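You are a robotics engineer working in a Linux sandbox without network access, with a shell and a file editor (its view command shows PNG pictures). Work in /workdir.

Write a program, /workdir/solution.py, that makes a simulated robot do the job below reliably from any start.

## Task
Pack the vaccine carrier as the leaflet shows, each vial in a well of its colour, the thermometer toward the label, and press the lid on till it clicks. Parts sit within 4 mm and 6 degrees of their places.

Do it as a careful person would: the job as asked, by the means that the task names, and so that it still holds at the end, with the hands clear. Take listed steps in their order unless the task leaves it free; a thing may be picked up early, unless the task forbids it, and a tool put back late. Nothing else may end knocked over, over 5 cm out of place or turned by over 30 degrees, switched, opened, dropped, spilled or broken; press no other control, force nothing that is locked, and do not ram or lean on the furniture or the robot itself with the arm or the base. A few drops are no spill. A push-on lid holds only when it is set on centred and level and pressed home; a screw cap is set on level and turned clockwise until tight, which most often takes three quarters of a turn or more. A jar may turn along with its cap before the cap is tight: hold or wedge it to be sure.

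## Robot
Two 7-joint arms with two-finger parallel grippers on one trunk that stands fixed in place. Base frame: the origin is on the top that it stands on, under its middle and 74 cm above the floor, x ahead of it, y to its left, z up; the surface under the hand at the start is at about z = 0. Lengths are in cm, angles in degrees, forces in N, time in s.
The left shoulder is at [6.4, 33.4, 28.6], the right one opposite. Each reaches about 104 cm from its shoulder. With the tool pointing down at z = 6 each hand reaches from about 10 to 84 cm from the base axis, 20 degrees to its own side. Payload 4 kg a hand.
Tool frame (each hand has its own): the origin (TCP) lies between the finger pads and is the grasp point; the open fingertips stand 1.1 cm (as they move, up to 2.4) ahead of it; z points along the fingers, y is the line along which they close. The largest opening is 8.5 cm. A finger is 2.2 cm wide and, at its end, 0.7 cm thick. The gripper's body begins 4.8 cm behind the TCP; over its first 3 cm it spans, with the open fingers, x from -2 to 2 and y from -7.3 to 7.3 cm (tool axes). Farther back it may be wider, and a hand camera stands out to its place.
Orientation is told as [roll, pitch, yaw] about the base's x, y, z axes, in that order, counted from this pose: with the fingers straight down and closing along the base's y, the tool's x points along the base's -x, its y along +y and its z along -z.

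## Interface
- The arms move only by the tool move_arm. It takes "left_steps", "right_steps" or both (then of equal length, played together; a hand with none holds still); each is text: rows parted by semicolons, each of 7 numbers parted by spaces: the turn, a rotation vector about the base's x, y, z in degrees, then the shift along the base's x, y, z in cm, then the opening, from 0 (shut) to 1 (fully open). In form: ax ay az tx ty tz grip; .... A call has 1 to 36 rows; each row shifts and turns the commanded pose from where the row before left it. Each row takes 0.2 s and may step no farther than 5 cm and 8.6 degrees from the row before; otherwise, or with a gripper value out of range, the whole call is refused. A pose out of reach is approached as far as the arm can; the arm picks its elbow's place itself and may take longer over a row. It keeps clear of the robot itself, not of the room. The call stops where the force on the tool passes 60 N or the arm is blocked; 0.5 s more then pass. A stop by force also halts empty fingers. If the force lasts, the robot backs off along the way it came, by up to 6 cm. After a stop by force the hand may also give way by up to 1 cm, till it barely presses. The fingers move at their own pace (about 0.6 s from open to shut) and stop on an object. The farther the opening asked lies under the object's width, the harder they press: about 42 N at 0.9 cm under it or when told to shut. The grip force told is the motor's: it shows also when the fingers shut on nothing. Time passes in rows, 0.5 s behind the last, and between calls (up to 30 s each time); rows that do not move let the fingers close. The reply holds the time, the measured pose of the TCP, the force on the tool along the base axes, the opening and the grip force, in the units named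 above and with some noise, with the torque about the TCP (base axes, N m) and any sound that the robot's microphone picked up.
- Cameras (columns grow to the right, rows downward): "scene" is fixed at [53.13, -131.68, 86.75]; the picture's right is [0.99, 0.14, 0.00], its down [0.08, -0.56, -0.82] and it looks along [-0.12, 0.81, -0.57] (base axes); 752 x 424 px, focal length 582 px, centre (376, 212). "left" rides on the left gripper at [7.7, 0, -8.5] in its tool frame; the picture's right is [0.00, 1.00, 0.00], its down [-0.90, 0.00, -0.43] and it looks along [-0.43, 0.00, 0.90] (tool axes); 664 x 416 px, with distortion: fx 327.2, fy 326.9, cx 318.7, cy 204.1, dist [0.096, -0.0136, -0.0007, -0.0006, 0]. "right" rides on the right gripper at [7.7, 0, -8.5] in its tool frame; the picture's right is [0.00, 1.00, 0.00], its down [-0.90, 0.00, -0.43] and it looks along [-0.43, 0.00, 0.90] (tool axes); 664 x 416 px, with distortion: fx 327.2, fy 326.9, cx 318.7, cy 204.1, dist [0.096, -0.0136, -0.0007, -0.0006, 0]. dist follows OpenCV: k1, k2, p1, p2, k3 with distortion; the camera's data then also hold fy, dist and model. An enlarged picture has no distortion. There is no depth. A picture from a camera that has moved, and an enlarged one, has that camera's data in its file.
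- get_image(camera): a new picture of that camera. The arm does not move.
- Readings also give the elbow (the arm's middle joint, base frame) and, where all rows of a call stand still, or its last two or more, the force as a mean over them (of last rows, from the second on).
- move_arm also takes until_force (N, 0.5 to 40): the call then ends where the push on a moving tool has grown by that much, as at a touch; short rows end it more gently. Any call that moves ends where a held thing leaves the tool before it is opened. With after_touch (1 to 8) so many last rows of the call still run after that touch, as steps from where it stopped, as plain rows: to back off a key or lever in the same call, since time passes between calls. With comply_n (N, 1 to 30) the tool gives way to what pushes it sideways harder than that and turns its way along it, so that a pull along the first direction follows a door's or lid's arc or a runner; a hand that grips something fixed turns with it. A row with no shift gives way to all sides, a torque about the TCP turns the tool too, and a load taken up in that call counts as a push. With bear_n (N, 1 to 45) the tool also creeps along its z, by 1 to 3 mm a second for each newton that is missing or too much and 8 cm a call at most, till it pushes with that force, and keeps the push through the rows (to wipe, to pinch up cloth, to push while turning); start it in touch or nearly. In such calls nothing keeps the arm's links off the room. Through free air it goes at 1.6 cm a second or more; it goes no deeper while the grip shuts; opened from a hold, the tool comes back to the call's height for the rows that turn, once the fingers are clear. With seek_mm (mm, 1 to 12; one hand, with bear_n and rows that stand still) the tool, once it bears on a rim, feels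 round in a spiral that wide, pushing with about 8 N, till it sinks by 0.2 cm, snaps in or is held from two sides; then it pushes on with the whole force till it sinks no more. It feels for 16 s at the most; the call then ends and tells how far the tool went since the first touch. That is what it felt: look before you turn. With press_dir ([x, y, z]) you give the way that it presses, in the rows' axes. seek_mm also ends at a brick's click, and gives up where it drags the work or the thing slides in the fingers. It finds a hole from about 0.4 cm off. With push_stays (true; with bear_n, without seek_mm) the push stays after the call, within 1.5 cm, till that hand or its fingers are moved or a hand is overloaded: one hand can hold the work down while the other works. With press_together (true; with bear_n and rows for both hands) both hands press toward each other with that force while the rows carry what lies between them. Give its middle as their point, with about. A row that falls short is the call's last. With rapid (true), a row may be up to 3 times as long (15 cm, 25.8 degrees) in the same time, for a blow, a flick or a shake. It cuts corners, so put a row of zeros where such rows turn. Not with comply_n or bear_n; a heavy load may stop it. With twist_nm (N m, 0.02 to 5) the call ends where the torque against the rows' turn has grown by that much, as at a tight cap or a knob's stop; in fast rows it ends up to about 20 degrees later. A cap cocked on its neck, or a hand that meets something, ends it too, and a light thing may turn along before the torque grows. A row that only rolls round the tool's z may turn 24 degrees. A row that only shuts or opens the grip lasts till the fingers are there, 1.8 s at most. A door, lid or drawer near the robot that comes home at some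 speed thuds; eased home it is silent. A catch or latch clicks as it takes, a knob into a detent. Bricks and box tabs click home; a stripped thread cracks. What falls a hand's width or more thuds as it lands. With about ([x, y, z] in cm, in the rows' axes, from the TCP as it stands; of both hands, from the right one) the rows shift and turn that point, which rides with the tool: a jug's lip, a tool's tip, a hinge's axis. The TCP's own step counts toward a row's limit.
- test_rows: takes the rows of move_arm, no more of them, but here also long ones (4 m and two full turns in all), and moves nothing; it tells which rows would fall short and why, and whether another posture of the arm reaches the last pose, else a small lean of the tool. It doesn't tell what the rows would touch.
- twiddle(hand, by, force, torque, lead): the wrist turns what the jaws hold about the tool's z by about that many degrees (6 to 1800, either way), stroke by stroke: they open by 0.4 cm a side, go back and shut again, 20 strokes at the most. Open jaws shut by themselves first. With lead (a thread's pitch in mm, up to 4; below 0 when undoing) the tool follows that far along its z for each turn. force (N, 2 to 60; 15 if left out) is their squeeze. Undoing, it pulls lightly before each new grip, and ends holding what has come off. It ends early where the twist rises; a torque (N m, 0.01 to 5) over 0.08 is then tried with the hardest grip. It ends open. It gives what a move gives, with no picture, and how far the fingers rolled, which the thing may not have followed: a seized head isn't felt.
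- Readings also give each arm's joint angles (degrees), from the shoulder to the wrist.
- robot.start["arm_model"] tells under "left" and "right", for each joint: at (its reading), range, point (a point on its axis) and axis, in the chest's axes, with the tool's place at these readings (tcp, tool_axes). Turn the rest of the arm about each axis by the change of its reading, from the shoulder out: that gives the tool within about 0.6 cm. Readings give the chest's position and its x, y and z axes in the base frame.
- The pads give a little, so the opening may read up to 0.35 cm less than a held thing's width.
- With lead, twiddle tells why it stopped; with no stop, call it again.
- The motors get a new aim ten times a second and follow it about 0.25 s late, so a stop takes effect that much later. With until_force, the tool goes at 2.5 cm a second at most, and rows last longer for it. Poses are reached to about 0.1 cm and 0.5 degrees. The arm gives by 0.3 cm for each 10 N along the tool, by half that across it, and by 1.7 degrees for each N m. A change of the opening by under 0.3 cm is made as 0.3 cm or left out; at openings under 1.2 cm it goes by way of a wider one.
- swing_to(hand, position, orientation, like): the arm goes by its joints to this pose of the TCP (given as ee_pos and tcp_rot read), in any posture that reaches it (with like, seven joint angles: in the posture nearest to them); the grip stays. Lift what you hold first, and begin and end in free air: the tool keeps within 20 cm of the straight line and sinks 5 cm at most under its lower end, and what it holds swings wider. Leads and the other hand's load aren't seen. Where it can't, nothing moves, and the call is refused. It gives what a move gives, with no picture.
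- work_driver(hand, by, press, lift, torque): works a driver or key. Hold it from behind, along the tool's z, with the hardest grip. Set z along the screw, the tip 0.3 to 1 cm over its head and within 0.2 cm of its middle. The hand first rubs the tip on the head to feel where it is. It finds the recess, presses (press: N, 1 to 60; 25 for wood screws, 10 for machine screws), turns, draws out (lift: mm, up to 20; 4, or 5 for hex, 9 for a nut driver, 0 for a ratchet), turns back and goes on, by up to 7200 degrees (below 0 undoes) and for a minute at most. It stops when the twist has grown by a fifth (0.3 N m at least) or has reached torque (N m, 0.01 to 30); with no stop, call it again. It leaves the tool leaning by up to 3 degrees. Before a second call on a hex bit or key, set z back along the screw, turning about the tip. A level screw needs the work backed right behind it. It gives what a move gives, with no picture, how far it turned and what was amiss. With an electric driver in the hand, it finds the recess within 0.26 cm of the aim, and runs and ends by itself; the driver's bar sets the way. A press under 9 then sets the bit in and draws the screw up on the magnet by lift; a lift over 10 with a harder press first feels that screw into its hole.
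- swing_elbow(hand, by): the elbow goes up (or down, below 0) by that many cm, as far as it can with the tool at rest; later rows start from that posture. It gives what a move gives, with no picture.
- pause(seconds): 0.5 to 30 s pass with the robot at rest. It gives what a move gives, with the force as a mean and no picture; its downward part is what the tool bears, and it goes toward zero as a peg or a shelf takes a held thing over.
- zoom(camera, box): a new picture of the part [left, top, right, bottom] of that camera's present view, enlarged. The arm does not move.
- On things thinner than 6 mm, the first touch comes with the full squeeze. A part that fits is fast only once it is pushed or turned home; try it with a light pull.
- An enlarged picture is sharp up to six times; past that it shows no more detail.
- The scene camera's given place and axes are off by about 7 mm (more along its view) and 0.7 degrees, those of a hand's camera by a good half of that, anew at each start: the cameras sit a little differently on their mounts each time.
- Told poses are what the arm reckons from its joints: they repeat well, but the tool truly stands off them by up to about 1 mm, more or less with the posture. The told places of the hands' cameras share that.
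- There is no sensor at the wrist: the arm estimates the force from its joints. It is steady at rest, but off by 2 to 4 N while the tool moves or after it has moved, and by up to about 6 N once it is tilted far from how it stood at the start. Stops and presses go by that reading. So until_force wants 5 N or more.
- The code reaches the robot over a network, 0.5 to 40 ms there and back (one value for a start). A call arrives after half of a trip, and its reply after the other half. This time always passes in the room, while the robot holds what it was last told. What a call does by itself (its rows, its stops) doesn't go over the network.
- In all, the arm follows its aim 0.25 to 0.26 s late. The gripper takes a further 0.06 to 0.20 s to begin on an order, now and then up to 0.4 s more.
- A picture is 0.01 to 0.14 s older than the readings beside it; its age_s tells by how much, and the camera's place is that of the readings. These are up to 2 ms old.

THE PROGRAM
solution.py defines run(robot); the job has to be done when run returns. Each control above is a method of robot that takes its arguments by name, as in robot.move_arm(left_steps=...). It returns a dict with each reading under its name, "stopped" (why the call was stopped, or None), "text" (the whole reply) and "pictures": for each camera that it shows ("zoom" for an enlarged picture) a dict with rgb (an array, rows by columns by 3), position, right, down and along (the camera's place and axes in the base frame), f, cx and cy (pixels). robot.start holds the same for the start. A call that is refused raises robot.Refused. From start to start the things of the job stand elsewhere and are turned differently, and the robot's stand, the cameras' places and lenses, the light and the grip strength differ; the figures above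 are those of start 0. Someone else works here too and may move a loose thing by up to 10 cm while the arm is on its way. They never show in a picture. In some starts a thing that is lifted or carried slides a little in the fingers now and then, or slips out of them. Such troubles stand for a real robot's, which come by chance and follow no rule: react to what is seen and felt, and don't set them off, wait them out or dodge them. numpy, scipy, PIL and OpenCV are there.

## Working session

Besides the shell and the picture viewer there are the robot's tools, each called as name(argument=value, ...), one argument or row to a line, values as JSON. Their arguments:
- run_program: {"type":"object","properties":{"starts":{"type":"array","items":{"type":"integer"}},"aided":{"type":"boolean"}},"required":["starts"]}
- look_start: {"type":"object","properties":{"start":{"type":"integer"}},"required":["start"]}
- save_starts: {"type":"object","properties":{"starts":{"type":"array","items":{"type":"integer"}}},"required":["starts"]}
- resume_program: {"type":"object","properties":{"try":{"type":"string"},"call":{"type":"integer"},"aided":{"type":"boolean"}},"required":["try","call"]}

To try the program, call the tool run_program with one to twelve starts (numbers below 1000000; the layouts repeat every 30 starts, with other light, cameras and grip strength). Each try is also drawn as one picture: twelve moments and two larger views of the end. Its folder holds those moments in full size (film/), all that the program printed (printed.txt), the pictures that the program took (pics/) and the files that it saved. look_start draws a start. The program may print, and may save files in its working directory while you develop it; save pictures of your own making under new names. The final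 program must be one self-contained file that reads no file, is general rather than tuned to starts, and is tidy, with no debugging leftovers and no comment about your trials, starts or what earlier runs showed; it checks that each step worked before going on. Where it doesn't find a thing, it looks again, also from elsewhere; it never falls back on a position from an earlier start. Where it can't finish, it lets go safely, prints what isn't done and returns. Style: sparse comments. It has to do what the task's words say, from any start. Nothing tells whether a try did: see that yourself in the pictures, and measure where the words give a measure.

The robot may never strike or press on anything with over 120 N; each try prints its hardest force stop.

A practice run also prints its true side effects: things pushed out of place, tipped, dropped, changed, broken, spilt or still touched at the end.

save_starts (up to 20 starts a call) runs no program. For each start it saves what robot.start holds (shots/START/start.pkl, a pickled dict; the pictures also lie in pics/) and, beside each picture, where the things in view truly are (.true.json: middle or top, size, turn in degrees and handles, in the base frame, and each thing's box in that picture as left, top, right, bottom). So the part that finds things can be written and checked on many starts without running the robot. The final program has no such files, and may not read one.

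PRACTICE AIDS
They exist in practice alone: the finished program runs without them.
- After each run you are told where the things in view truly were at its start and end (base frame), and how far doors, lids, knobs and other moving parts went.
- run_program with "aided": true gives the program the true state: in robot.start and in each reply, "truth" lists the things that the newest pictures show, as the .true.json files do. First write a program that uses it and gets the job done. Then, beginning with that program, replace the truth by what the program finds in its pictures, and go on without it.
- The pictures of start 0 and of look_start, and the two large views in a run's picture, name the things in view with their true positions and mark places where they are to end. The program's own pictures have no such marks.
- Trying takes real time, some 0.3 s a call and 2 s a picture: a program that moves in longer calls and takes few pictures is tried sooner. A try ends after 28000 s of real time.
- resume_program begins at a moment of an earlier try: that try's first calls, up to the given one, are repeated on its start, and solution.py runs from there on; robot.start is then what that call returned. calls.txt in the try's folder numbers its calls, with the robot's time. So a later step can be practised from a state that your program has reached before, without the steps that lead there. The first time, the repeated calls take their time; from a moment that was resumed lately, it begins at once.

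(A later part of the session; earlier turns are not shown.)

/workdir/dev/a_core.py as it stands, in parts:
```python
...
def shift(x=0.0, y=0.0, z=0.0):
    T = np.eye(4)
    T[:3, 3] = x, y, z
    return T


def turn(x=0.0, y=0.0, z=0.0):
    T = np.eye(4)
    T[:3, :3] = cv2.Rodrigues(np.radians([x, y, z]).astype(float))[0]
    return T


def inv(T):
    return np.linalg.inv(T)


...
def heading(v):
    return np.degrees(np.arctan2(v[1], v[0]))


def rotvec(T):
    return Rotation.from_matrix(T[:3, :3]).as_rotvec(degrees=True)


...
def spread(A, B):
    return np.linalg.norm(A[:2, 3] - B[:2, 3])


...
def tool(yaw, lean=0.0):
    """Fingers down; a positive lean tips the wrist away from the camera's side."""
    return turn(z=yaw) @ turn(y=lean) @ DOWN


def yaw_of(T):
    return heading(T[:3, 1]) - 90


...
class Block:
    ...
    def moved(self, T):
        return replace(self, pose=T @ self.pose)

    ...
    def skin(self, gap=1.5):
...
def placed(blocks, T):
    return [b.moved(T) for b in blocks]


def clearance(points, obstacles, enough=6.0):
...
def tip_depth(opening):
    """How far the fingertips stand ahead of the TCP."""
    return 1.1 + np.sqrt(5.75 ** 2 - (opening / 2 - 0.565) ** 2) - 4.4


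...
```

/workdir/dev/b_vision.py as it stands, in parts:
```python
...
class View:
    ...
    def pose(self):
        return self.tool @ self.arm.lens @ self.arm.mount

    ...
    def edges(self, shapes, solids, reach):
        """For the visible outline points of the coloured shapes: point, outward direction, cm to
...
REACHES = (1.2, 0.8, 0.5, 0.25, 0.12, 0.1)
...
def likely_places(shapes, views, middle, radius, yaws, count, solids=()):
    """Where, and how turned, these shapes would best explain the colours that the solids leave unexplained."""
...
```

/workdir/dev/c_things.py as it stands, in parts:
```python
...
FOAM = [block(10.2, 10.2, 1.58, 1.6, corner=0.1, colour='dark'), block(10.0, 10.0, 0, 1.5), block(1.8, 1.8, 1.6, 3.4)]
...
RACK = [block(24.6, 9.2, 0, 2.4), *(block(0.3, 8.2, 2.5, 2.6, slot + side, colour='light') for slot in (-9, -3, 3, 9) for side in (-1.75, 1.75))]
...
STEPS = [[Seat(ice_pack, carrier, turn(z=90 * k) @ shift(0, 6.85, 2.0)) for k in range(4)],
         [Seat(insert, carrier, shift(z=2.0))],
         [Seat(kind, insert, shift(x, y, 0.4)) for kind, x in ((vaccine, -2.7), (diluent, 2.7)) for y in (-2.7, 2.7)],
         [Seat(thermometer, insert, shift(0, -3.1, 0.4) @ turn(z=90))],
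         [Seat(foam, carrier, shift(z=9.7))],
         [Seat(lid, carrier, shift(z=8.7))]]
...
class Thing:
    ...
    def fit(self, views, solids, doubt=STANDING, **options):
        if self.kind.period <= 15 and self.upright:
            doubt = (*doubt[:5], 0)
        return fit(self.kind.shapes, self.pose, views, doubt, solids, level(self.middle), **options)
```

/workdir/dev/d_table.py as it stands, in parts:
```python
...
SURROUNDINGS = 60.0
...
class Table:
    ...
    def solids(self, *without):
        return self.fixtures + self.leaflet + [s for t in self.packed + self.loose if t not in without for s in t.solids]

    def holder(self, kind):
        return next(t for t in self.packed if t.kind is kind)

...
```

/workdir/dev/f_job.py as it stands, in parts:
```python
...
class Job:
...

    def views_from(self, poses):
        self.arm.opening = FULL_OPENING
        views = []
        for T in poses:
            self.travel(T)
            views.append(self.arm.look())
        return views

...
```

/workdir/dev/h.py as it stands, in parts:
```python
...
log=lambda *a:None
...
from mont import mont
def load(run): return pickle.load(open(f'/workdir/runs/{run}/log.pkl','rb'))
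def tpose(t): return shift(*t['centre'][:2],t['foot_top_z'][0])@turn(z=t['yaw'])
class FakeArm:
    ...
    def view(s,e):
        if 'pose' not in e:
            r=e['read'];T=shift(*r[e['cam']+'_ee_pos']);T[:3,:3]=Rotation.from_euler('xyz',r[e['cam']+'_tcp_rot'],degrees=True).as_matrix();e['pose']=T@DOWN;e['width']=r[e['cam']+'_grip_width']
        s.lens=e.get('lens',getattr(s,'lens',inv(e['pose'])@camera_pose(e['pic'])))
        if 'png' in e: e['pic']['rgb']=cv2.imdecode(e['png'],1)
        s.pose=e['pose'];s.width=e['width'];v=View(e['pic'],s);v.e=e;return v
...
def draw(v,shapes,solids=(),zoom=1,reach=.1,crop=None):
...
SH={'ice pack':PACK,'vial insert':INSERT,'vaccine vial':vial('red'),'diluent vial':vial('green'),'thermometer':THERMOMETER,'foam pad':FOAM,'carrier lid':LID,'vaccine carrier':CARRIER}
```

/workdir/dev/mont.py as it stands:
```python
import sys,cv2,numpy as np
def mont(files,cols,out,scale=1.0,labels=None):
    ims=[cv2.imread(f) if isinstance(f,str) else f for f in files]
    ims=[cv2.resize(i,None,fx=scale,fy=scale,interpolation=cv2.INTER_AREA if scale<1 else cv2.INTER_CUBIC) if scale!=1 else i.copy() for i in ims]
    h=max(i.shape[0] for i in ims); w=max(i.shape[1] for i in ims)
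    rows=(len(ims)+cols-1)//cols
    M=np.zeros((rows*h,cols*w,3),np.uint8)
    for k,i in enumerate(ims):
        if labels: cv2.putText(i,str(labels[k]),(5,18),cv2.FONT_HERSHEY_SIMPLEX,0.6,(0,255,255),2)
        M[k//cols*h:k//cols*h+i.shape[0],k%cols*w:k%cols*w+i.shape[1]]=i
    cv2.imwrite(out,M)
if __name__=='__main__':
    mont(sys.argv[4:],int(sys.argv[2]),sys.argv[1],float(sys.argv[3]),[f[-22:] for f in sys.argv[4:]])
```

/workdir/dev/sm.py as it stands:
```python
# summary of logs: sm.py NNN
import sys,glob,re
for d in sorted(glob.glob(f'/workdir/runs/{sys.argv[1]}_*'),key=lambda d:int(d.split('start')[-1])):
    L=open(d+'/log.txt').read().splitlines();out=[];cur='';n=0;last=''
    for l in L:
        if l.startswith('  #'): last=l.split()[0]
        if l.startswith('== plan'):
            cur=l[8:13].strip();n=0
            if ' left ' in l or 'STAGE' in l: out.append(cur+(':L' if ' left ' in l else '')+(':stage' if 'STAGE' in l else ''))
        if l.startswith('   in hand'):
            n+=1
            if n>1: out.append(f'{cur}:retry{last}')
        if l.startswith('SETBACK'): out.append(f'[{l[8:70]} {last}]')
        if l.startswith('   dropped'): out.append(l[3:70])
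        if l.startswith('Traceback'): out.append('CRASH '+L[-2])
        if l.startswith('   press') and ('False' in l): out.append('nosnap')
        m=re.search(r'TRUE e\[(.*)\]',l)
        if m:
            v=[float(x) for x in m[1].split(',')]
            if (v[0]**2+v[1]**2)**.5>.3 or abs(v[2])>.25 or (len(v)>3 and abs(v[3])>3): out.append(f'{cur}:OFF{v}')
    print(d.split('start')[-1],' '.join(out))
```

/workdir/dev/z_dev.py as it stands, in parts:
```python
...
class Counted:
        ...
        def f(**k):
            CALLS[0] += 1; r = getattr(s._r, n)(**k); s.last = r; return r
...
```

```bash
cd /workdir/dev; python3 sm.py 042 | cut -c1-600; cd ../runs; for s in 7 10 14 15; do echo == $s; grep -B3 '   short' 042_start$s/log.txt | grep -v '^  #' | cut -c1-330 | head -14; done
```

```text
1 
3 foam:L
7 dilue:stage [the right arm was stopped: fell short #54] dilue:stage
8 ice p:OFF[-9.59, -0.16, -0.04, -90.0] ice p:OFF[0.02, 9.58, -0.04, -90.0] [the vial insert is not where it was #34]
10 ice p:retry#32 [the right arm was stopped: fell short #38]
13 [no foam pad is to be seen #78]
14 dilue:OFF[-0.27, 0.26, 0.0] [the carrier is not where it was #56] [the right arm was stopped: fell short #79]
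15 [the right arm was stopped: fell short #13] [the right arm was stopped: fell short #23] [a toppled ice pack had to be righted first #52] [the right arm was stopped: fell short #65] [the toppled ice pack is boxed in #78] [the toppled ice pack is boxed in #94] [the toppled ice pack is boxed in #110] [the toppled ice pack is boxed in #126] [the toppled ice pack is boxed in #139] [the toppled ice pack is boxed in #155] [the toppled ice pack is boxed in #171] [the toppled ice pack is boxed in #187] [the toppled ice pack is boxed in #200] [the toppled ice pack is boxed in #216] [the toppled ice p
17 dropped at [30.19, -9.68, 16.15] 0.0 24.2 [the ice pack slipped out of the fingers #16] [the thermometer does not sit in its place #70] foam:L dropped at [24.98, -34.28, 24.01] 1.2 0.0 [the foam pad slipped out of the fingers #87] foam:L
19 ice p:OFF[-0.25, -0.18, -0.04, 0.3] dilue:L foam:OFF[-0.74, 0.69, -0.2, -0.8] [the foam pad does not sit in its place #72] foam:OFF[-0.78, 0.69, -0.2, -0.8] foam:OFF[0.44, -0.5, 0.1, 0.3] [the foam pad does not sit in its place #89] foam:OFF[0.38, -0.48, 0.1, 0.2] [no foam pad is to be seen #109] foam:OFF[0.39, -0.49, 0.1, 0.1] [the foam pad does not sit in its place #133] [the foam pad is not where it was #144] foam:OFF[0.16, -0.26, 0.0, -0.1]
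21 ice p:OFF[0.37, -0.09, -0.04, -0.6] foam:L
24 vial:retry#37 vacci:L [the thermometer does not sit in its place #68] [the foam pad does not sit in its place #82]
== 7
   sight 0.13 0.0 0.9 [29.0] e[0.05,-0.08,-0.05]
   sight 0.37 0.0 0.64 [55.0] e[-0.3,0.05,-0.05]
   short 3.94 0.35 [14.53, -29.72, 9.43] [14.31, -29.64, 5.49] [21.0, 41.0, 36.0, 136.0, -24.0, 60.0, 24.0] [-3.0, 44.0, 136.0, 45.0, 180.0] clock: 453.3 left_ee_pos: [34.19, -6.32, 88.55] left_tcp_rot: [-0.1, 80.1, 125.0] left_contact_force: [-4.0, 1.1, 1.3] left_wrist_torque: [-0.28, 0.13, 0.54] left_grip_width: 8.53 left_gras
== 10
-- snapshot 178
   way 1 1.34 [1.3]
== plan vaccine vial [16.43, -0.42, 0.1] right 2.97 38 lean -10 0.0 tilt 0.0 
   short 7.65 19.04 [22.44, -5.07, 24.34] [16.57, -0.17, 24.0] [176.0, -24.0, 97.0, 112.0, 25.0, 69.0, -11.0] [71.0, 17.0, 100.0, 73.0, 170.0] clock: 312.5 left_ee_pos: [34.22, -6.32, 88.6] left_tcp_rot: [0.9, 79.9, 125.8] left_contact_force: [2.1, -2.2, 2.0] left_wrist_torque: [0.34, 0.2, -0.3] left_grip_width: 8.53 left_grasp_
== 14
   carrier [-0.06, 0.06] 0.01 0.72 [293.0]
   lower 6 1.01 [0.15, -0.01] [1.2, -1.1, 0.4] w 1.37
   lower 9 0.23 [0.16, -0.11] [1.4, -0.9, 1.1] w 1.37
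   short 1.86 9.81 [30.45, -9.71, 24.36] [29.12, -8.6, 25.03] [175.0, -30.0, 95.0, 112.0, 43.0, 80.0, -140.0] [68.0, 13.0, 109.0, 70.0, 56.0] clock: 637.9 left_ee_pos: [34.03, -6.21, 88.52] left_tcp_rot: [0.2, 80.0, 125.1] left_contact_force: [1.6, 1.3, -0.4] left_wrist_torque: [-0.14, 0.07, -0.17] left_grip_width: 8.51 left_gra
== 15
   way 1 3.91 [3.9]
   way 1 7.82 [7.8]
   short 1.67 11.09 [66.39, -47.41, 23.03] [67.53, -48.63, 23.07] [-175.0, -66.0, -88.0, 47.0, -78.0, 110.0, -57.0] [-17.0, 50.0, 42.0, 89.0, 107.0] clock: 102.7 left_ee_pos: [33.93, -6.19, 88.58] left_tcp_rot: [-1.0, 79.8, 124.1] left_contact_force: [-1.3, 2.0, 0.8] left_wrist_torque: [0.0, 0.29, -0.04] left_grip_width: 8.51 le
--
   way 1 4.64 [4.6]
   way 1 7.93 [7.9]
   short 3.21 21.71 [67.02, -46.6, 23.14] [69.73, -48.33, 23.17] [-176.0, -66.0, -90.0, 45.0, -77.0, 110.0, -55.0] [-16.0, 57.0, 29.0, 97.0, 120.0] clock: 148.2 left_ee_pos: [33.94, -6.21, 88.58] left_tcp_rot: [-1.0, 79.8, 124.1] left_contact_force: [-1.5, 1.4, 1.5] left_wrist_torque: [0.1, 0.35, 0.09] left_grip_width: 8.51 left
--
   way 1 2.17 [2.0]
   short 26.08 73.89 [33.56, -3.54, 23.86] [11.9, 10.99, 24.37] [175.0, -44.0, 95.0, 97.0, 40.0, 82.0, -72.0] [81.0, 19.0, 96.0, 61.0, 41.0] clock: 453.9 left_ee_pos: [33.94, -6.2, 88.58] left_tcp_rot: [-1.0, 79.8, 124.1] left_contact_force: [-2.4, 1.0, 0.4] left_wrist_torque: [0.05, 0.21, 0.07] left_grip_width: 8.51 left_grasp_
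```

View /workdir/runs/042_start15/film.png

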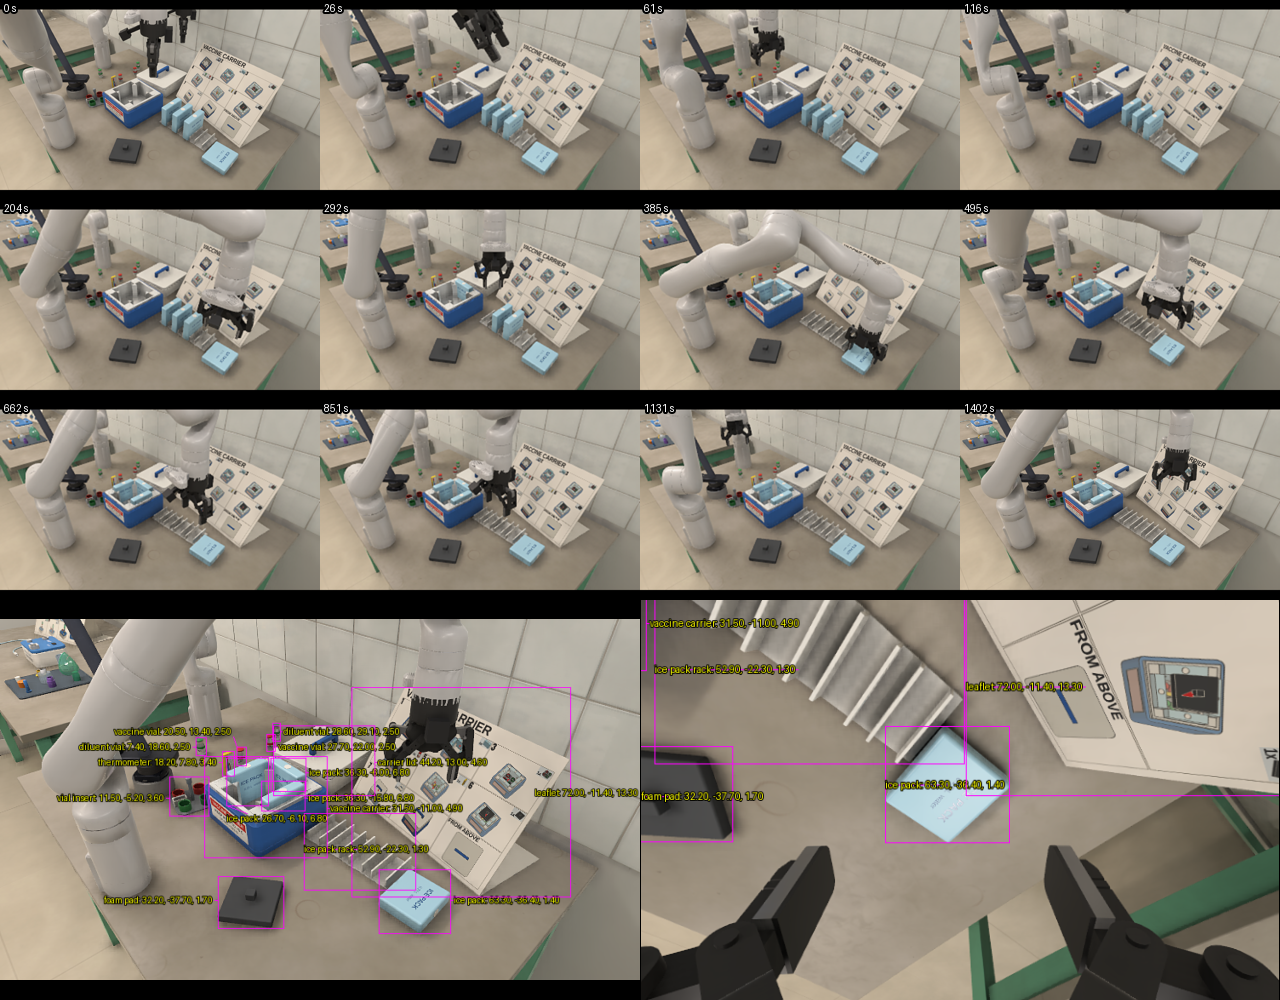

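```bash
cd /workdir/runs; grep -v '^  #\|found\|carrier \[\|in hand\|gripped\|   grip\|lower\|audit' 042_start15/log.txt | cut -c1-260 | sed -n '1,48p' | grep -v '   way\|   short\|   sight'; grep 'found ice' 042_start15/log.txt | head -12 | cut -c1-80
```

```text
calibrated right [31.44, -10.94, -0.0] 0.89 [0.37, 0.32, -0.83] [0.02, -0.49, 0.34]
label [0.0, 0.0, 0.0, 0.16]
SETBACK the right arm was stopped: fell short
   passed over diluent vial [7.44, 18.62, 2.6] 0.0 0.68 1
   passed over diluent vial [7.44, 18.62, 2.6] 0.0 0.68 1
SETBACK the right arm was stopped: fell short
stock [('lid', 44.2, 13.0, 4.8, 0), ('ice ', 67.5, -39.8, 1.5, 90), ('ice ', 58.5, -26.7, 5.3, 0), ('ice ', 49.6, -18.8, 5.3, 0), ('ice ', 54.1, -22.7, 5.3, 0), ('vial', 11.5, -5.2, 3.8, 0), ('foam', 32.3, -37.7, 1.9, 0), ('ther', 18.1, 7.8, 3.5, 0), ('vacc', 
-- snapshot 86
== plan ice pack [49.61, -18.79, 0.56] right 5.1 0 lean 0 0.0 tilt 0.0 
-- snapshot 116
== plan ice pack [58.55, -26.69, 0.5] right 5.09 0 lean 0 0.0 tilt 0.0 
-- snapshot 143
== plan ice pack [54.11, -22.73, 0.52] right 5.45 0 lean 0 0.0 tilt 0.0 
-- snapshot 171
== right pack [67.52, -39.85, 1.48] 90.33 UP
SETBACK a toppled ice pack had to be righted first
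   passed over diluent vial [7.38, 18.52, 2.68] 0.0 0.61 1
   passed over diluent vial [7.56, 18.57, 2.72] 4.57 0.66 1
   found ice pack [49.6, -18.78, 5.26] 0.0 0.7 10
   found ice pack [58.56, -26.71, 5.27] 0.0 0.66 6
   found ice pack [67.51, -39.88, 1.5] 91.13 0.93 7
   found ice pack [54.07, -22.73, 5.29] 0.0 0.63 8
   found ice pack [49.59, -18.81, 5.32] 0.0 0.72 7
   found ice pack [58.55, -26.76, 5.31] 0.0 0.71 5
   found ice pack [54.07, -22.78, 5.35] 0.0 0.66 4
   found ice pack [67.44, -39.88, 1.61] 91.29 0.96 5
   found ice pack [49.62, -18.81, 5.28] 0.0 0.68 7
   found ice pack [67.52, -39.91, 1.46] 90.53 0.93 4
   found ice pack [54.1, -22.78, 5.33] 0.0 0.61 3
   found ice pack [58.54, -26.73, 5.26] 0.0 0.6 4
```

```bash
cd /workdir/runs; echo 19; sed -n '/plan foam/,$p' 042_start19/log.txt | grep -v '^  #\|found lid\|snapshot' | cut -c1-140 | head -48; echo 24;  sed -n '/plan therm/,$p' 042_start24/log.txt | grep 'audit\|SETB'| cut -c1-140; echo 17; sed -n '/plan therm/,$p' 042_start17/log.txt | grep 'audit\|SETB\|   grip \|in hand'| cut -c1-140; echo 13;  grep 'foam' 042_start13/log.txt | cut -c1-140; echo 14;  grep -B7 'SETBACK the carrier' 042_start14/log.txt | cut -c1-140
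```

```text
19
== plan foam pad [42.99, -34.81, 0.23] right 6.35 0 lean 12 0.0 tilt 0.0 
   sight 0.09 0.05 0.82 [103.0] e[0.0,0.07,0.23,-0.0]
   sight 0.02 0.16 0.71 [75.0] e[0.01,0.05,0.23,0.1]
   grip 1.32 7.6
   gripped [0.02, 0.12, 0.0] 0.72 [103.0] e[-0.11,-0.0,0.23,-0.3]
   in hand [-0.43, -0.25, -0.32] [-5.08, 0.4, -0.39] 0.47 [108.0] w 1.35 e[-0.51,0.24,0.98,-1.2]
   carrier [0.01, 0.04] -0.13 0.78 [279.0]
   lower 6 1.29 [-0.05, -0.06] [-0.9, 0.0, 2.0] w 1.35
   lower 9 0.47 [0.05, 0.1] [-1.1, 2.2, 8.5] w 1.41
   carrier [0.0, 0.01] 0.06 0.91 [399.0]
   audit foam pad [0.33, 0.0] -3.4 0.27 [130.0] TRUE e[-0.74,0.69,-0.2,-0.8]
SETBACK the foam pad does not sit in its place
   carrier [0.01, -0.08] -0.14 0.54 [340.0, 126.0, 11.0, 85.0, 154.0, 137.0, 261.0]
   carrier [-0.04, 0.05] 0.11 0.55 [410.0]
   audit foam pad [0.4, -0.09] -0.2 0.28 [137.0] TRUE e[-0.78,0.69,-0.2,-0.8]
   found foam pad [35.66, -15.23, 11.62] 18.18 0.67 6
   found foam pad [35.64, -15.22, 11.65] 18.69 0.75 9
stock [('lid', 45.7, 12.4, 4.8, 0), ('foam', 35.6, -15.2, 11.6, 18)] 1 1
== plan foam pad [36.03, -15.61, 10.04] right 6.35 0 lean 12 0.0 tilt 18.69 
   sight 0.02 1.18 0.57 [157.0] e[-0.08,-0.04,0.05,1.2]
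   sight 0.16 0.44 0.73 [125.0] e[0.0,-0.17,0.05,0.7]
   grip 1.32 7.8
   in hand [-0.21, -0.08, -0.21] [-0.25, -5.7, 0.14] 0.77 [102.0] w 1.32 e[-0.32,-0.26,-0.17,0.1]
   carrier [0.03, 0.01] 0.08 0.8 [304.0]
   lower 6 0.18 [-0.06, 0.07] [-2.6, -0.2, 0.9] w 1.32
   carrier [0.12, 0.02] 0.01 0.84 [368.0]
   audit foam pad [-0.02, 0.04] 1.84 0.43 [138.0] TRUE e[0.44,-0.5,0.1,0.3]
SETBACK the foam pad does not sit in its place
   carrier [-0.3, -0.05] 0.11 0.41 [328.0, 222.0, 53.0, 54.0, 143.0, 65.0, 163.0]
   carrier [0.24, 0.01] -0.21 0.5 [377.0]
   audit foam pad [-0.02, 0.04] 1.86 0.42 [138.0] TRUE e[0.38,-0.48,0.1,0.2]
   passed over foam pad [66.11, 8.43, 1.83] 0.0 0.45 1
   way 1 2.89 [2.9]
   way 1 3.82 [3.8]
   way 1 3.81 [2.8]
   passed over foam pad [65.88, 9.02, 1.77] 0.0 0.36 1
   passed over foam pad [66.09, 8.6, 2.01] 0.0 0.41 2
stock [('lid', 45.7, 12.3, 4.9, 0)] 1 1
SETBACK no foam pad is to be seen
   way 1 2.23 [2.2]
   way 1 2.89 [2.9]
   way 1 2.86 [1.8]
   carrier [-0.09, -0.02] 0.03 0.48 [300.0, 106.0, 9.0, 27.0, 249.0, 135.0, 214.0]
   carrier [0.1, 0.02] -0.12 0.49 [366.0]
   audit foam pad [-0.02, 0.04] 1.8 0.46 [138.0] TRUE e[0.39,-0.49,0.1,0.1]
   passed over foam pad [65.67, 8.94, 1.92] 0.0 0.38 0
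   way 1 2.89 [2.9]
   way 1 3.82 [3.8]
24
   audit thermometer [-0.24, -0.17] -7.08 0.36 [22.0] TRUE e[0.2,0.07,0.0,-1.1]
SETBACK the thermometer does not sit in its place
   audit thermometer [-0.24, -0.06] 0.7 0.85 [20.0] TRUE e[0.18,0.09,0.0,-1.2]
   audit foam pad [0.04, -0.02] -0.23 0.5 [129.0] TRUE e[0.09,-0.03,0.0,-0.2]
SETBACK the foam pad does not sit in its place
   audit foam pad [-0.0, 0.02] -0.15 0.92 [130.0] TRUE e[0.04,-0.09,0.0,-0.1]
17
   grip 1.2 33.7
   in hand [-0.04, -0.01, 0.04] [0.03, 0.09, -0.01] 0.98 [42.0] w 1.2 e[-0.0,0.06,0.18,0.1]
   audit thermometer [-0.12, -0.04] -0.43 0.48 [23.0] TRUE e[0.0,0.1,0.0,-0.4]
SETBACK the thermometer does not sit in its place
   audit thermometer [-0.14, -0.05] 0.27 0.86 [21.0] TRUE e[0.0,0.08,0.0,-0.4]
   grip 1.4 11.5
SETBACK the foam pad slipped out of the fingers
   grip 1.37 7.1
   in hand [0.06, -0.02, -0.48] [-0.04, -0.52, -0.07] 0.85 [61.0] w 1.32 e[-0.21,-0.13,-0.4,-0.5]
   audit foam pad [0.03, -0.13] -0.7 0.56 [130.0] TRUE e[0.02,0.03,0.0,0.8]
   grip 1.57 33.3
   in hand [-0.0, -0.0, 0.0] [-0.05, 0.13, 0.08] 0.61 [176.0] w 1.57 e[0.03,0.0,0.23,-0.4]
13
SETBACK no foam pad is to be seen
   found foam pad [41.05, -34.6, 1.67] 0.0 0.88 6
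stock [('lid', 40.6, 10.0, 4.8, 0), ('foam', 41.1, -34.6, 1.7, 0)] 1 1
== plan foam pad [41.05, -34.6, -0.03] right 5.91 0 lean 12 0.0 tilt 0.0 
   audit foam pad [0.04, 0.1] 0.03 0.64 [133.0] TRUE e[-0.05,-0.23,0.0,-0.2]
14
   sight 0.13 0.0 0.96 [55.0] e[-0.04,-0.15,0.0]
   grip 2.11 33.0
  #55 gripped_pose cpu 68.22 call 272
   gripped [-0.09, 0.05, 0.03] 0.71 [45.0] e[-0.15,-0.25,0.0]
  #56 align cpu 68.33 call 276
   in hand [-0.19, -0.01, 0.11] [-0.0, 0.36, -0.0] 0.93 [46.0] w 2.11 e[-0.01,-0.05,0.11]
   carrier [-0.1, 0.09] -1.03 0.38 [197.0]
SETBACK the carrier is not where it was
```

```bash
cd /workdir/dev; cat >> h.py <<'EOF'
def snapshot(path):
    src=open('/workdir/dev/f_job.py').read();exec(compile(src,'f_job','exec'),globals())
    d={'robot':None,**{k:v for k,v in globals().items() if isinstance(v,(Kind,type))}};d.update({f'seat{i}{j}':s for i,st in enumerate(STEPS) for j,s in enumerate(st)})
    class U(pickle.Unpickler):
        def persistent_load(s,k): return d[k]
    return U(open(f'/workdir/runs/{path}.pkl','rb')).load()
def vw(e):
    a=FakeArm(e['table']);a.mount=e['mount'];return a.view(e)
EOF
cat > t29.py <<'EOF'
from h import *
j=snapshot('042_start15/job171');print([(r.pose[:2,3].round(1),round(heading(r.pose[:3,0]))) for r in j.table.racks],j.arm.joints)
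import glob
for s in (1,7,10,14,15,19):
    fs=sorted(glob.glob(f'/workdir/runs/042_start{s}/job*.pkl'),key=lambda f:int(f.split('job')[-1][:-4]))
    print(s,' '.join(str(snapshot(f[14:-4]).right.joints[:3].round().astype(int).tolist()).replace(' ','') for f in fs[:14]))
ims=[]
for run,i,kind in(('042_start24',67,thermometer),('042_start17',69,thermometer),('042_start24',81,foam),('042_start19',71,foam),('042_start19',88,foam),('042_start13',-1,foam)):
    L=load(run)
    if i<0: i=max(k for k,e in enumerate(L) if e['tag']=='views_from')
    e=L[i];v=vw(e);t=[t for t in e['truth'] if kind.name in t['name']][0];print(run,t['centre'],t.get('tilt'))
    P=shift(*np.subtract(t['centre'],[0,0,kind.height/2]))@turn(z=t['yaw'])
    sol=[s for u in e['truth'] if u['name'] in SH and u is not t and 'lid' not in u['name'] for s in placed(SH[u['name']],tpose(u))]
    ims.append(draw(v,placed(kind.shapes,P),sol,zoom=2,crop=400))
mont(ims,3,'m1.png',1)
EOF
python3 t29.py
```

```text
[] [-15.4 -16.7 -37.7 133.5 -30.9  40.   42.8]
1 [-21,5,-47] [-5,-13,-6] [-46,44,-88] [4,-13,1] [35,7,-29] [-6,-13,-7] [5,-1,9] [100,34,77] [72,-12,10] [67,-12,7] [42,-16,30] [-4,14,-11]
7 [-22,5,-47] [-6,-13,-7] [-5,14,-12] [58,-20,40] [29,15,30] [32,19,30] [102,40,86] [5,-1,9] [59,-12,1] [67,-22,47] [68,40,38] [48,-12,-8] [19,-13,13] [-18,16,-30]
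10 [-11,-3,-27] [-31,13,-37] [13,-13,21] [35,-17,36] [30,10,35] [115,-53,70] [115,-68,41] [74,-14,4] [88,14,45] [66,12,17] [-18,19,-36] [41,-18,40] [12,9,14]
14 [-119,-10,-144] [-89,17,-135] [-22,-18,-41] [-34,41,-83] [43,16,-30] [-11,66,-101] [49,26,-12] [-55,41,-106] [18,-3,-46] [28,-9,6] [101,-5,32] [65,-14,23] [130,-50,54]
15 [-27,40,-48] [-28,28,-63] [16,-13,-16] [-15,-17,-38] [140,-58,86] [106,32,9] [100,29,-2] [104,28,4] [25,43,37] [85,31,-27] [88,30,-22] [82,36,-34] [8,32,2] [78,34,-41]
19 [-32,41,-95] [-86,20,-123] [-36,57,-97] [-70,29,-119] [-34,64,-104] [42,13,-21] [-55,50,-106] [42,25,-13] [-6,-6,-54] [-11,-4,0] [9,-11,-11] [-26,47,-128] [-13,-4,-1] [-9,-10,-46]
042_start24 [29.2, -20.2, 16.2] 1
042_start17 [32.8, -16.5, 16.0] 0
042_start24 [31.6, -18.3, 14.4] 1
042_start19 [34.8, -14.7, 13.1] 1
042_start19 [35.1, -14.3, 14.5] 1
042_start13 [31.6, -17.9, 11.4] 0
```

View /workdir/dev/m1.png

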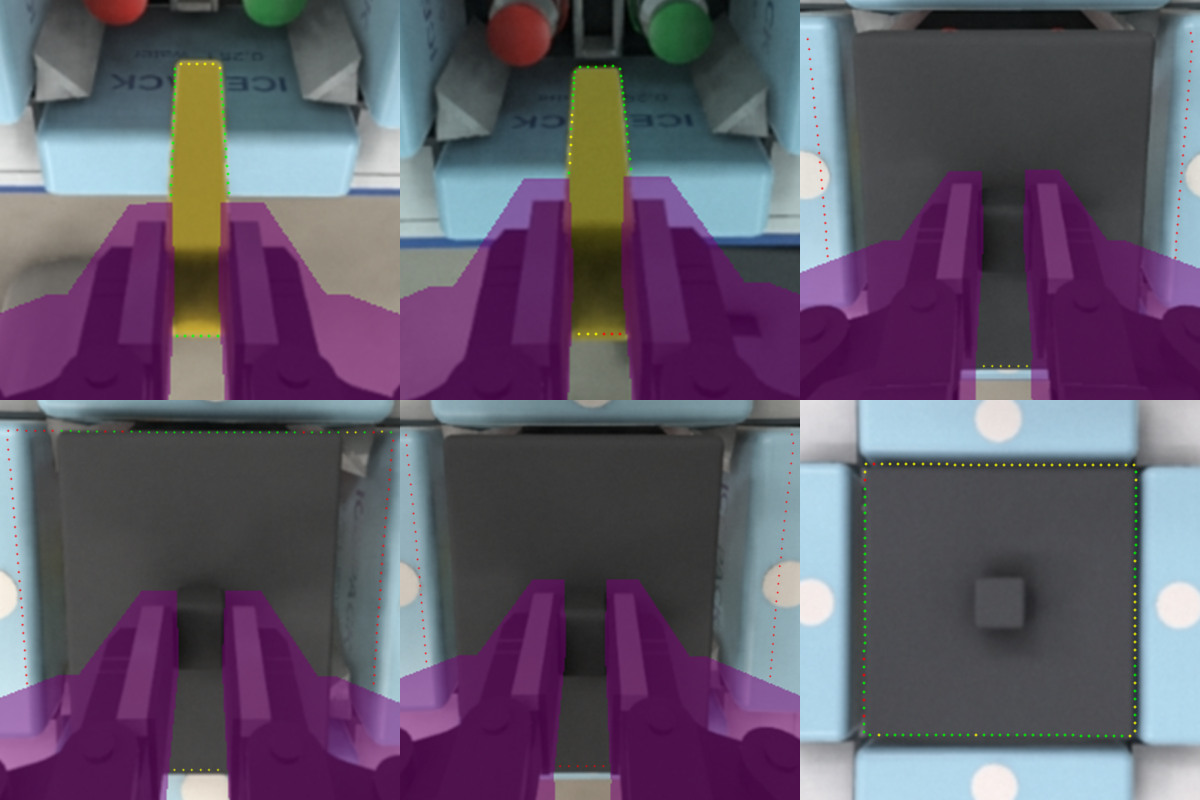

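```bash
cd /workdir/dev; cat > t30.py <<'EOF'
from h import *
import glob
ims=[]
for run,i,kind in(('042_start24',67+1,thermometer),('042_start17',70,thermometer),('042_start24',82,foam),('042_start19',72,foam),('042_start19',89,foam),('042_start17',-1,foam)):
    L=load(run)
    if i<0: i=max(k for k,e in enumerate(L) if e['tag']=='views_from')
    e=L[i];v=vw(e);t=[t for t in e['truth'] if kind.name in t['name']][0];print(run,e['tag'],t['centre'],t.get('tilt'))
    P=shift(*np.subtract(t['centre'],[0,0,kind.height/2]))@turn(z=t['yaw'])
    sol=[s for u in e['truth'] if u['name'] in SH and u is not t and 'lid' not in u['name'] for s in placed(SH[u['name']],tpose(u))]
    ims.append(draw(v,placed(kind.shapes,P),sol,zoom=2,crop=400 if kind is foam else 200));ims[-1]=cv2.resize(ims[-1],(400,400))
mont(ims,3,'m1.png',1)
for d in sorted(glob.glob('/workdir/runs/04[12]_*')):
    L=pickle.load(open(d+'/log.pkl','rb'))
    for e in L:
        if e['tag'] in('align','gripped_pose') and 1.25<e['width']<1.45:
            ts=[t for t in e['truth'] if 'foam' in t['name'] and spread(shift(*t['centre']),e['pose'])<2 and e['pose'][2,3]-t['centre'][2]<4]
            if not ts: continue
            t=ts[0];v=vw(e);P=shift(*np.subtract(t['centre'],[0,0,1.7]))@turn(z=t['yaw']);F=shift(*P[:3,3])@turn(z=yaw_of(v.tool));r=[]
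            for k in np.arange(-.15,.2,.025):
                sc=1+np.abs((inv(v.tool)@P)[1,:3])*((e['width']+k)/1.8-1);sh=[replace(s,half=tuple(s.half*sc)) for s in FOAM]
                b=fit(sh,P,[v],(.3,.3,0,0,0,2),(),F,REACHES[2:]);E=v.edges(placed(sh,b.pose),(),.3);side=np.abs(E[:,3:6]@v.tool[:3,1])>.6
                r.append((np.nanmedian(np.abs(E[side,6])),k,b.support))
            print(d[-10:],e['tag'][:5],e['width'],np.round(min(r),3),end=' | ')
    print()
EOF
python3 t30.py 2>&1 | grep -v Warn | cut -c1-200
cat > t31.py <<'EOF'
from h import *
j=snapshot('042_start15/job86');L=load('042_start15');tb=j.table
vs=[vw(e) for e in L[24:42] if e['tag']=='views_from'];print(len(vs))
others = tb.solids(*(t for t in tb.loose if t.kind is ice_pack))
for T in likely_places(RACK, vs, tb.holder(carrier).pose[:3, 3], SURROUNDINGS, range(0, 180, 4), 12): print(T[:2,3].round(1),round(heading(T[:3,0])),round(clearance(RACK[0].moved(T).skin(),others,0),1),round(clearance(RACK[0].moved(T).skin(),tb.leaflet,5),1))
print(tb.leaflet[0].pose.round(2),tb.leaflet[0].half)
EOF
python3 t31.py
```

```text
  r.append((np.nanmedian(np.abs(E[side,6])),k,b.support))
042_start24 views_from [29.1, -20.3, 5.8] 0
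042_start17 views_from [32.8, -16.7, 5.8] 0
042_start24 views_from [31.5, -18.0, 11.4] 0
042_start19 views_from [35.7, -15.2, 11.6] 20
042_start19 views_from [34.6, -14.1, 11.3] 7
042_start17 views_from [34.9, -14.5, 11.4] 0
41_start16 gripp 1.33 [ 0.002 -0.1    0.638] | 41_start16 align 1.36 [0.003 0.125 0.677] | 

042_start1 gripp 1.33 [ 0.002 -0.15   0.574] | 042_start1 align 1.36 [ 0.004 -0.075  0.508] | 
42_start10 gripp 1.35 [0.003 0.175 0.61 ] | 42_start10 align 1.32 [ 0.003 -0.075  0.58 ] | 
42_start13 align 1.4 [ 0.003 -0.075  0.541] | 
42_start14 gripp 1.37 [ 0.002 -0.1    0.394] | 42_start14 align 1.37 [ 0.003 -0.125  0.634] | 

42_start17 gripp 1.4 [0.002 0.075 0.559] | 42_start17 gripp 1.37 [ 0.002 -0.15   0.562] | 42_start17 align 1.32 [ 0.003 -0.125  0.571] | 
42_start19 gripp 1.32 [0.003 0.125 0.531] | 42_start19 align 1.32 [ 0.003 -0.075  0.547] | 42_start19 align 1.32 [0.003 0.125 0.517] | 
42_start21 align 1.4 [ 0.004 -0.05   0.646] | 
42_start24 align 1.4 [0.002 0.15  0.552] | 
042_start3 gripp 1.32 [0.003 0.15  0.612] | 042_start3 align 1.32 [ 0.004 -0.1    0.618] | 
042_start7 align 1.36 [ 0.002 -0.075  0.588] | 
042_start8 gripp 1.33 [ 0.002 -0.075  0.653] | 042_start8 align 1.33 [ 0.004 -0.075  0.582] | 
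13
[[ -0.4    0.58  -0.71  72.43]
 [ -0.29  -0.81  -0.5  -12.99]
 [ -0.87   0.     0.49  13.55]
 [  0.     0.     0.     1.  ]] (np.float64(16.409907081809674), 23.0, 1.5)
```

View /workdir/dev/m1.png

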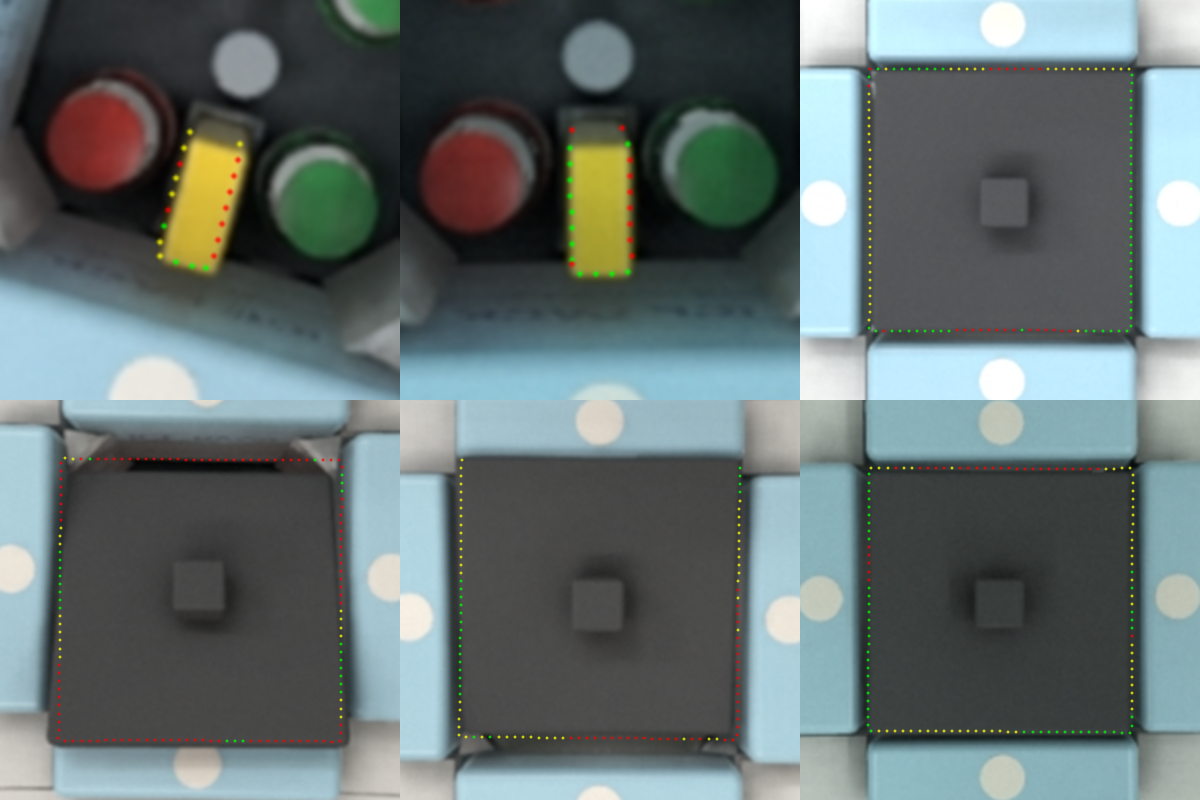

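```bash
cd /workdir/dev; cat > t30.py <<'EOF'
from h import *
import glob
C=[]
for d in sorted(glob.glob('/workdir/runs/04[12]_*')):
    L=pickle.load(open(d+'/log.pkl','rb'))
    for e in L:
        if e['tag'] in('align',) and 1.25<e['width']<1.45:
            ts=[t for t in e['truth'] if 'foam' in t['name'] and spread(shift(*t['centre']),e['pose'])<2 and e['pose'][2,3]-t['centre'][2]<4]
            if ts: C.append((d[-7:],e,ts[0],vw(e)))
rng=np.random.default_rng(0)
for k in(-.02,.02,.06):
  for L_,dbt in((10.2,(.1,.1,1,.2,.7,.3)),(10.2,(.4,.2,1,.2,3,.3))):
    R=[]
    for n,e,t,v in C:
        P=shift(*np.subtract(t['centre'],[0,0,1.7]))@turn(z=t['yaw']);pads=v.tool@shift(z=tip_depth(e['width'])-.8);F=shift(*pads[:3,3])@turn(z=yaw_of(pads))
        sc=1+np.abs((inv(v.tool)@P)[1,:3])*((e['width']+k)/1.8-1);sh=[replace(s,half=tuple(s.half*sc)) for s in FOAM]
        b=fit(sh,shift(z=.5)@P,[v],dbt,(),F,REACHES);d=inv(F)@b.pose@inv(P)@F;R.append([*d[:3,3],rotvec(d)[1],b.support])
    R=np.array(R);print(k,dbt[0],'med',np.median(R,0).round(2),'sd',R.std(0).round(2),'max',np.abs(R).max(0).round(2),'minsup',R[:,4].min().round(2))
print(R[:,:3].round(2).T)
EOF
python3 t30.py 2>&1 | cut -c1-200
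```

```text
-0.02 0.1 med [-0.05 -0.03  0.33  0.63  0.82] sd [0.16 0.15 0.2  0.9  0.12] max [0.38 0.41 0.99 2.11 0.93] minsup 0.48
-0.02 0.4 med [-0.04 -0.03  0.33  0.6   0.84] sd [0.23 0.16 0.23 1.21 0.15] max [0.66 0.42 1.1  2.84 0.95] minsup 0.41
0.02 0.1 med [ 0.04 -0.03  0.   -0.55  0.84] sd [0.1  0.16 0.2  0.68 0.1 ] max [0.23 0.42 0.69 1.54 0.95] minsup 0.58
0.02 0.4 med [ 0.04 -0.04  0.   -1.53  0.86] sd [0.15 0.16 0.2  1.42 0.11] max [0.42 0.43 0.74 5.58 0.94] minsup 0.58
0.06 0.1 med [ 0.04 -0.04 -0.41 -0.17  0.77] sd [0.12 0.16 0.22 0.63 0.11] max [0.37 0.42 0.49 1.87 0.95] minsup 0.53
0.06 0.4 med [-0.05 -0.04 -0.17 -4.1   0.81] sd [0.22 0.16 0.2  1.71 0.08] max [0.49 0.45 0.47 8.71 0.9 ] minsup 0.55
[[-0.15 -0.49 -0.21  0.01 -0.12  0.17  0.48 -0.18 -0.05 -0.21 -0.   -0.02
  -0.03]
 [-0.03 -0.24 -0.04 -0.45  0.01 -0.04 -0.43 -0.05  0.06  0.07 -0.04 -0.06
   0.02]
 [-0.16  0.47 -0.08 -0.17 -0.23 -0.27 -0.41 -0.15 -0.28 -0.06 -0.25 -0.06
  -0.28]]
```

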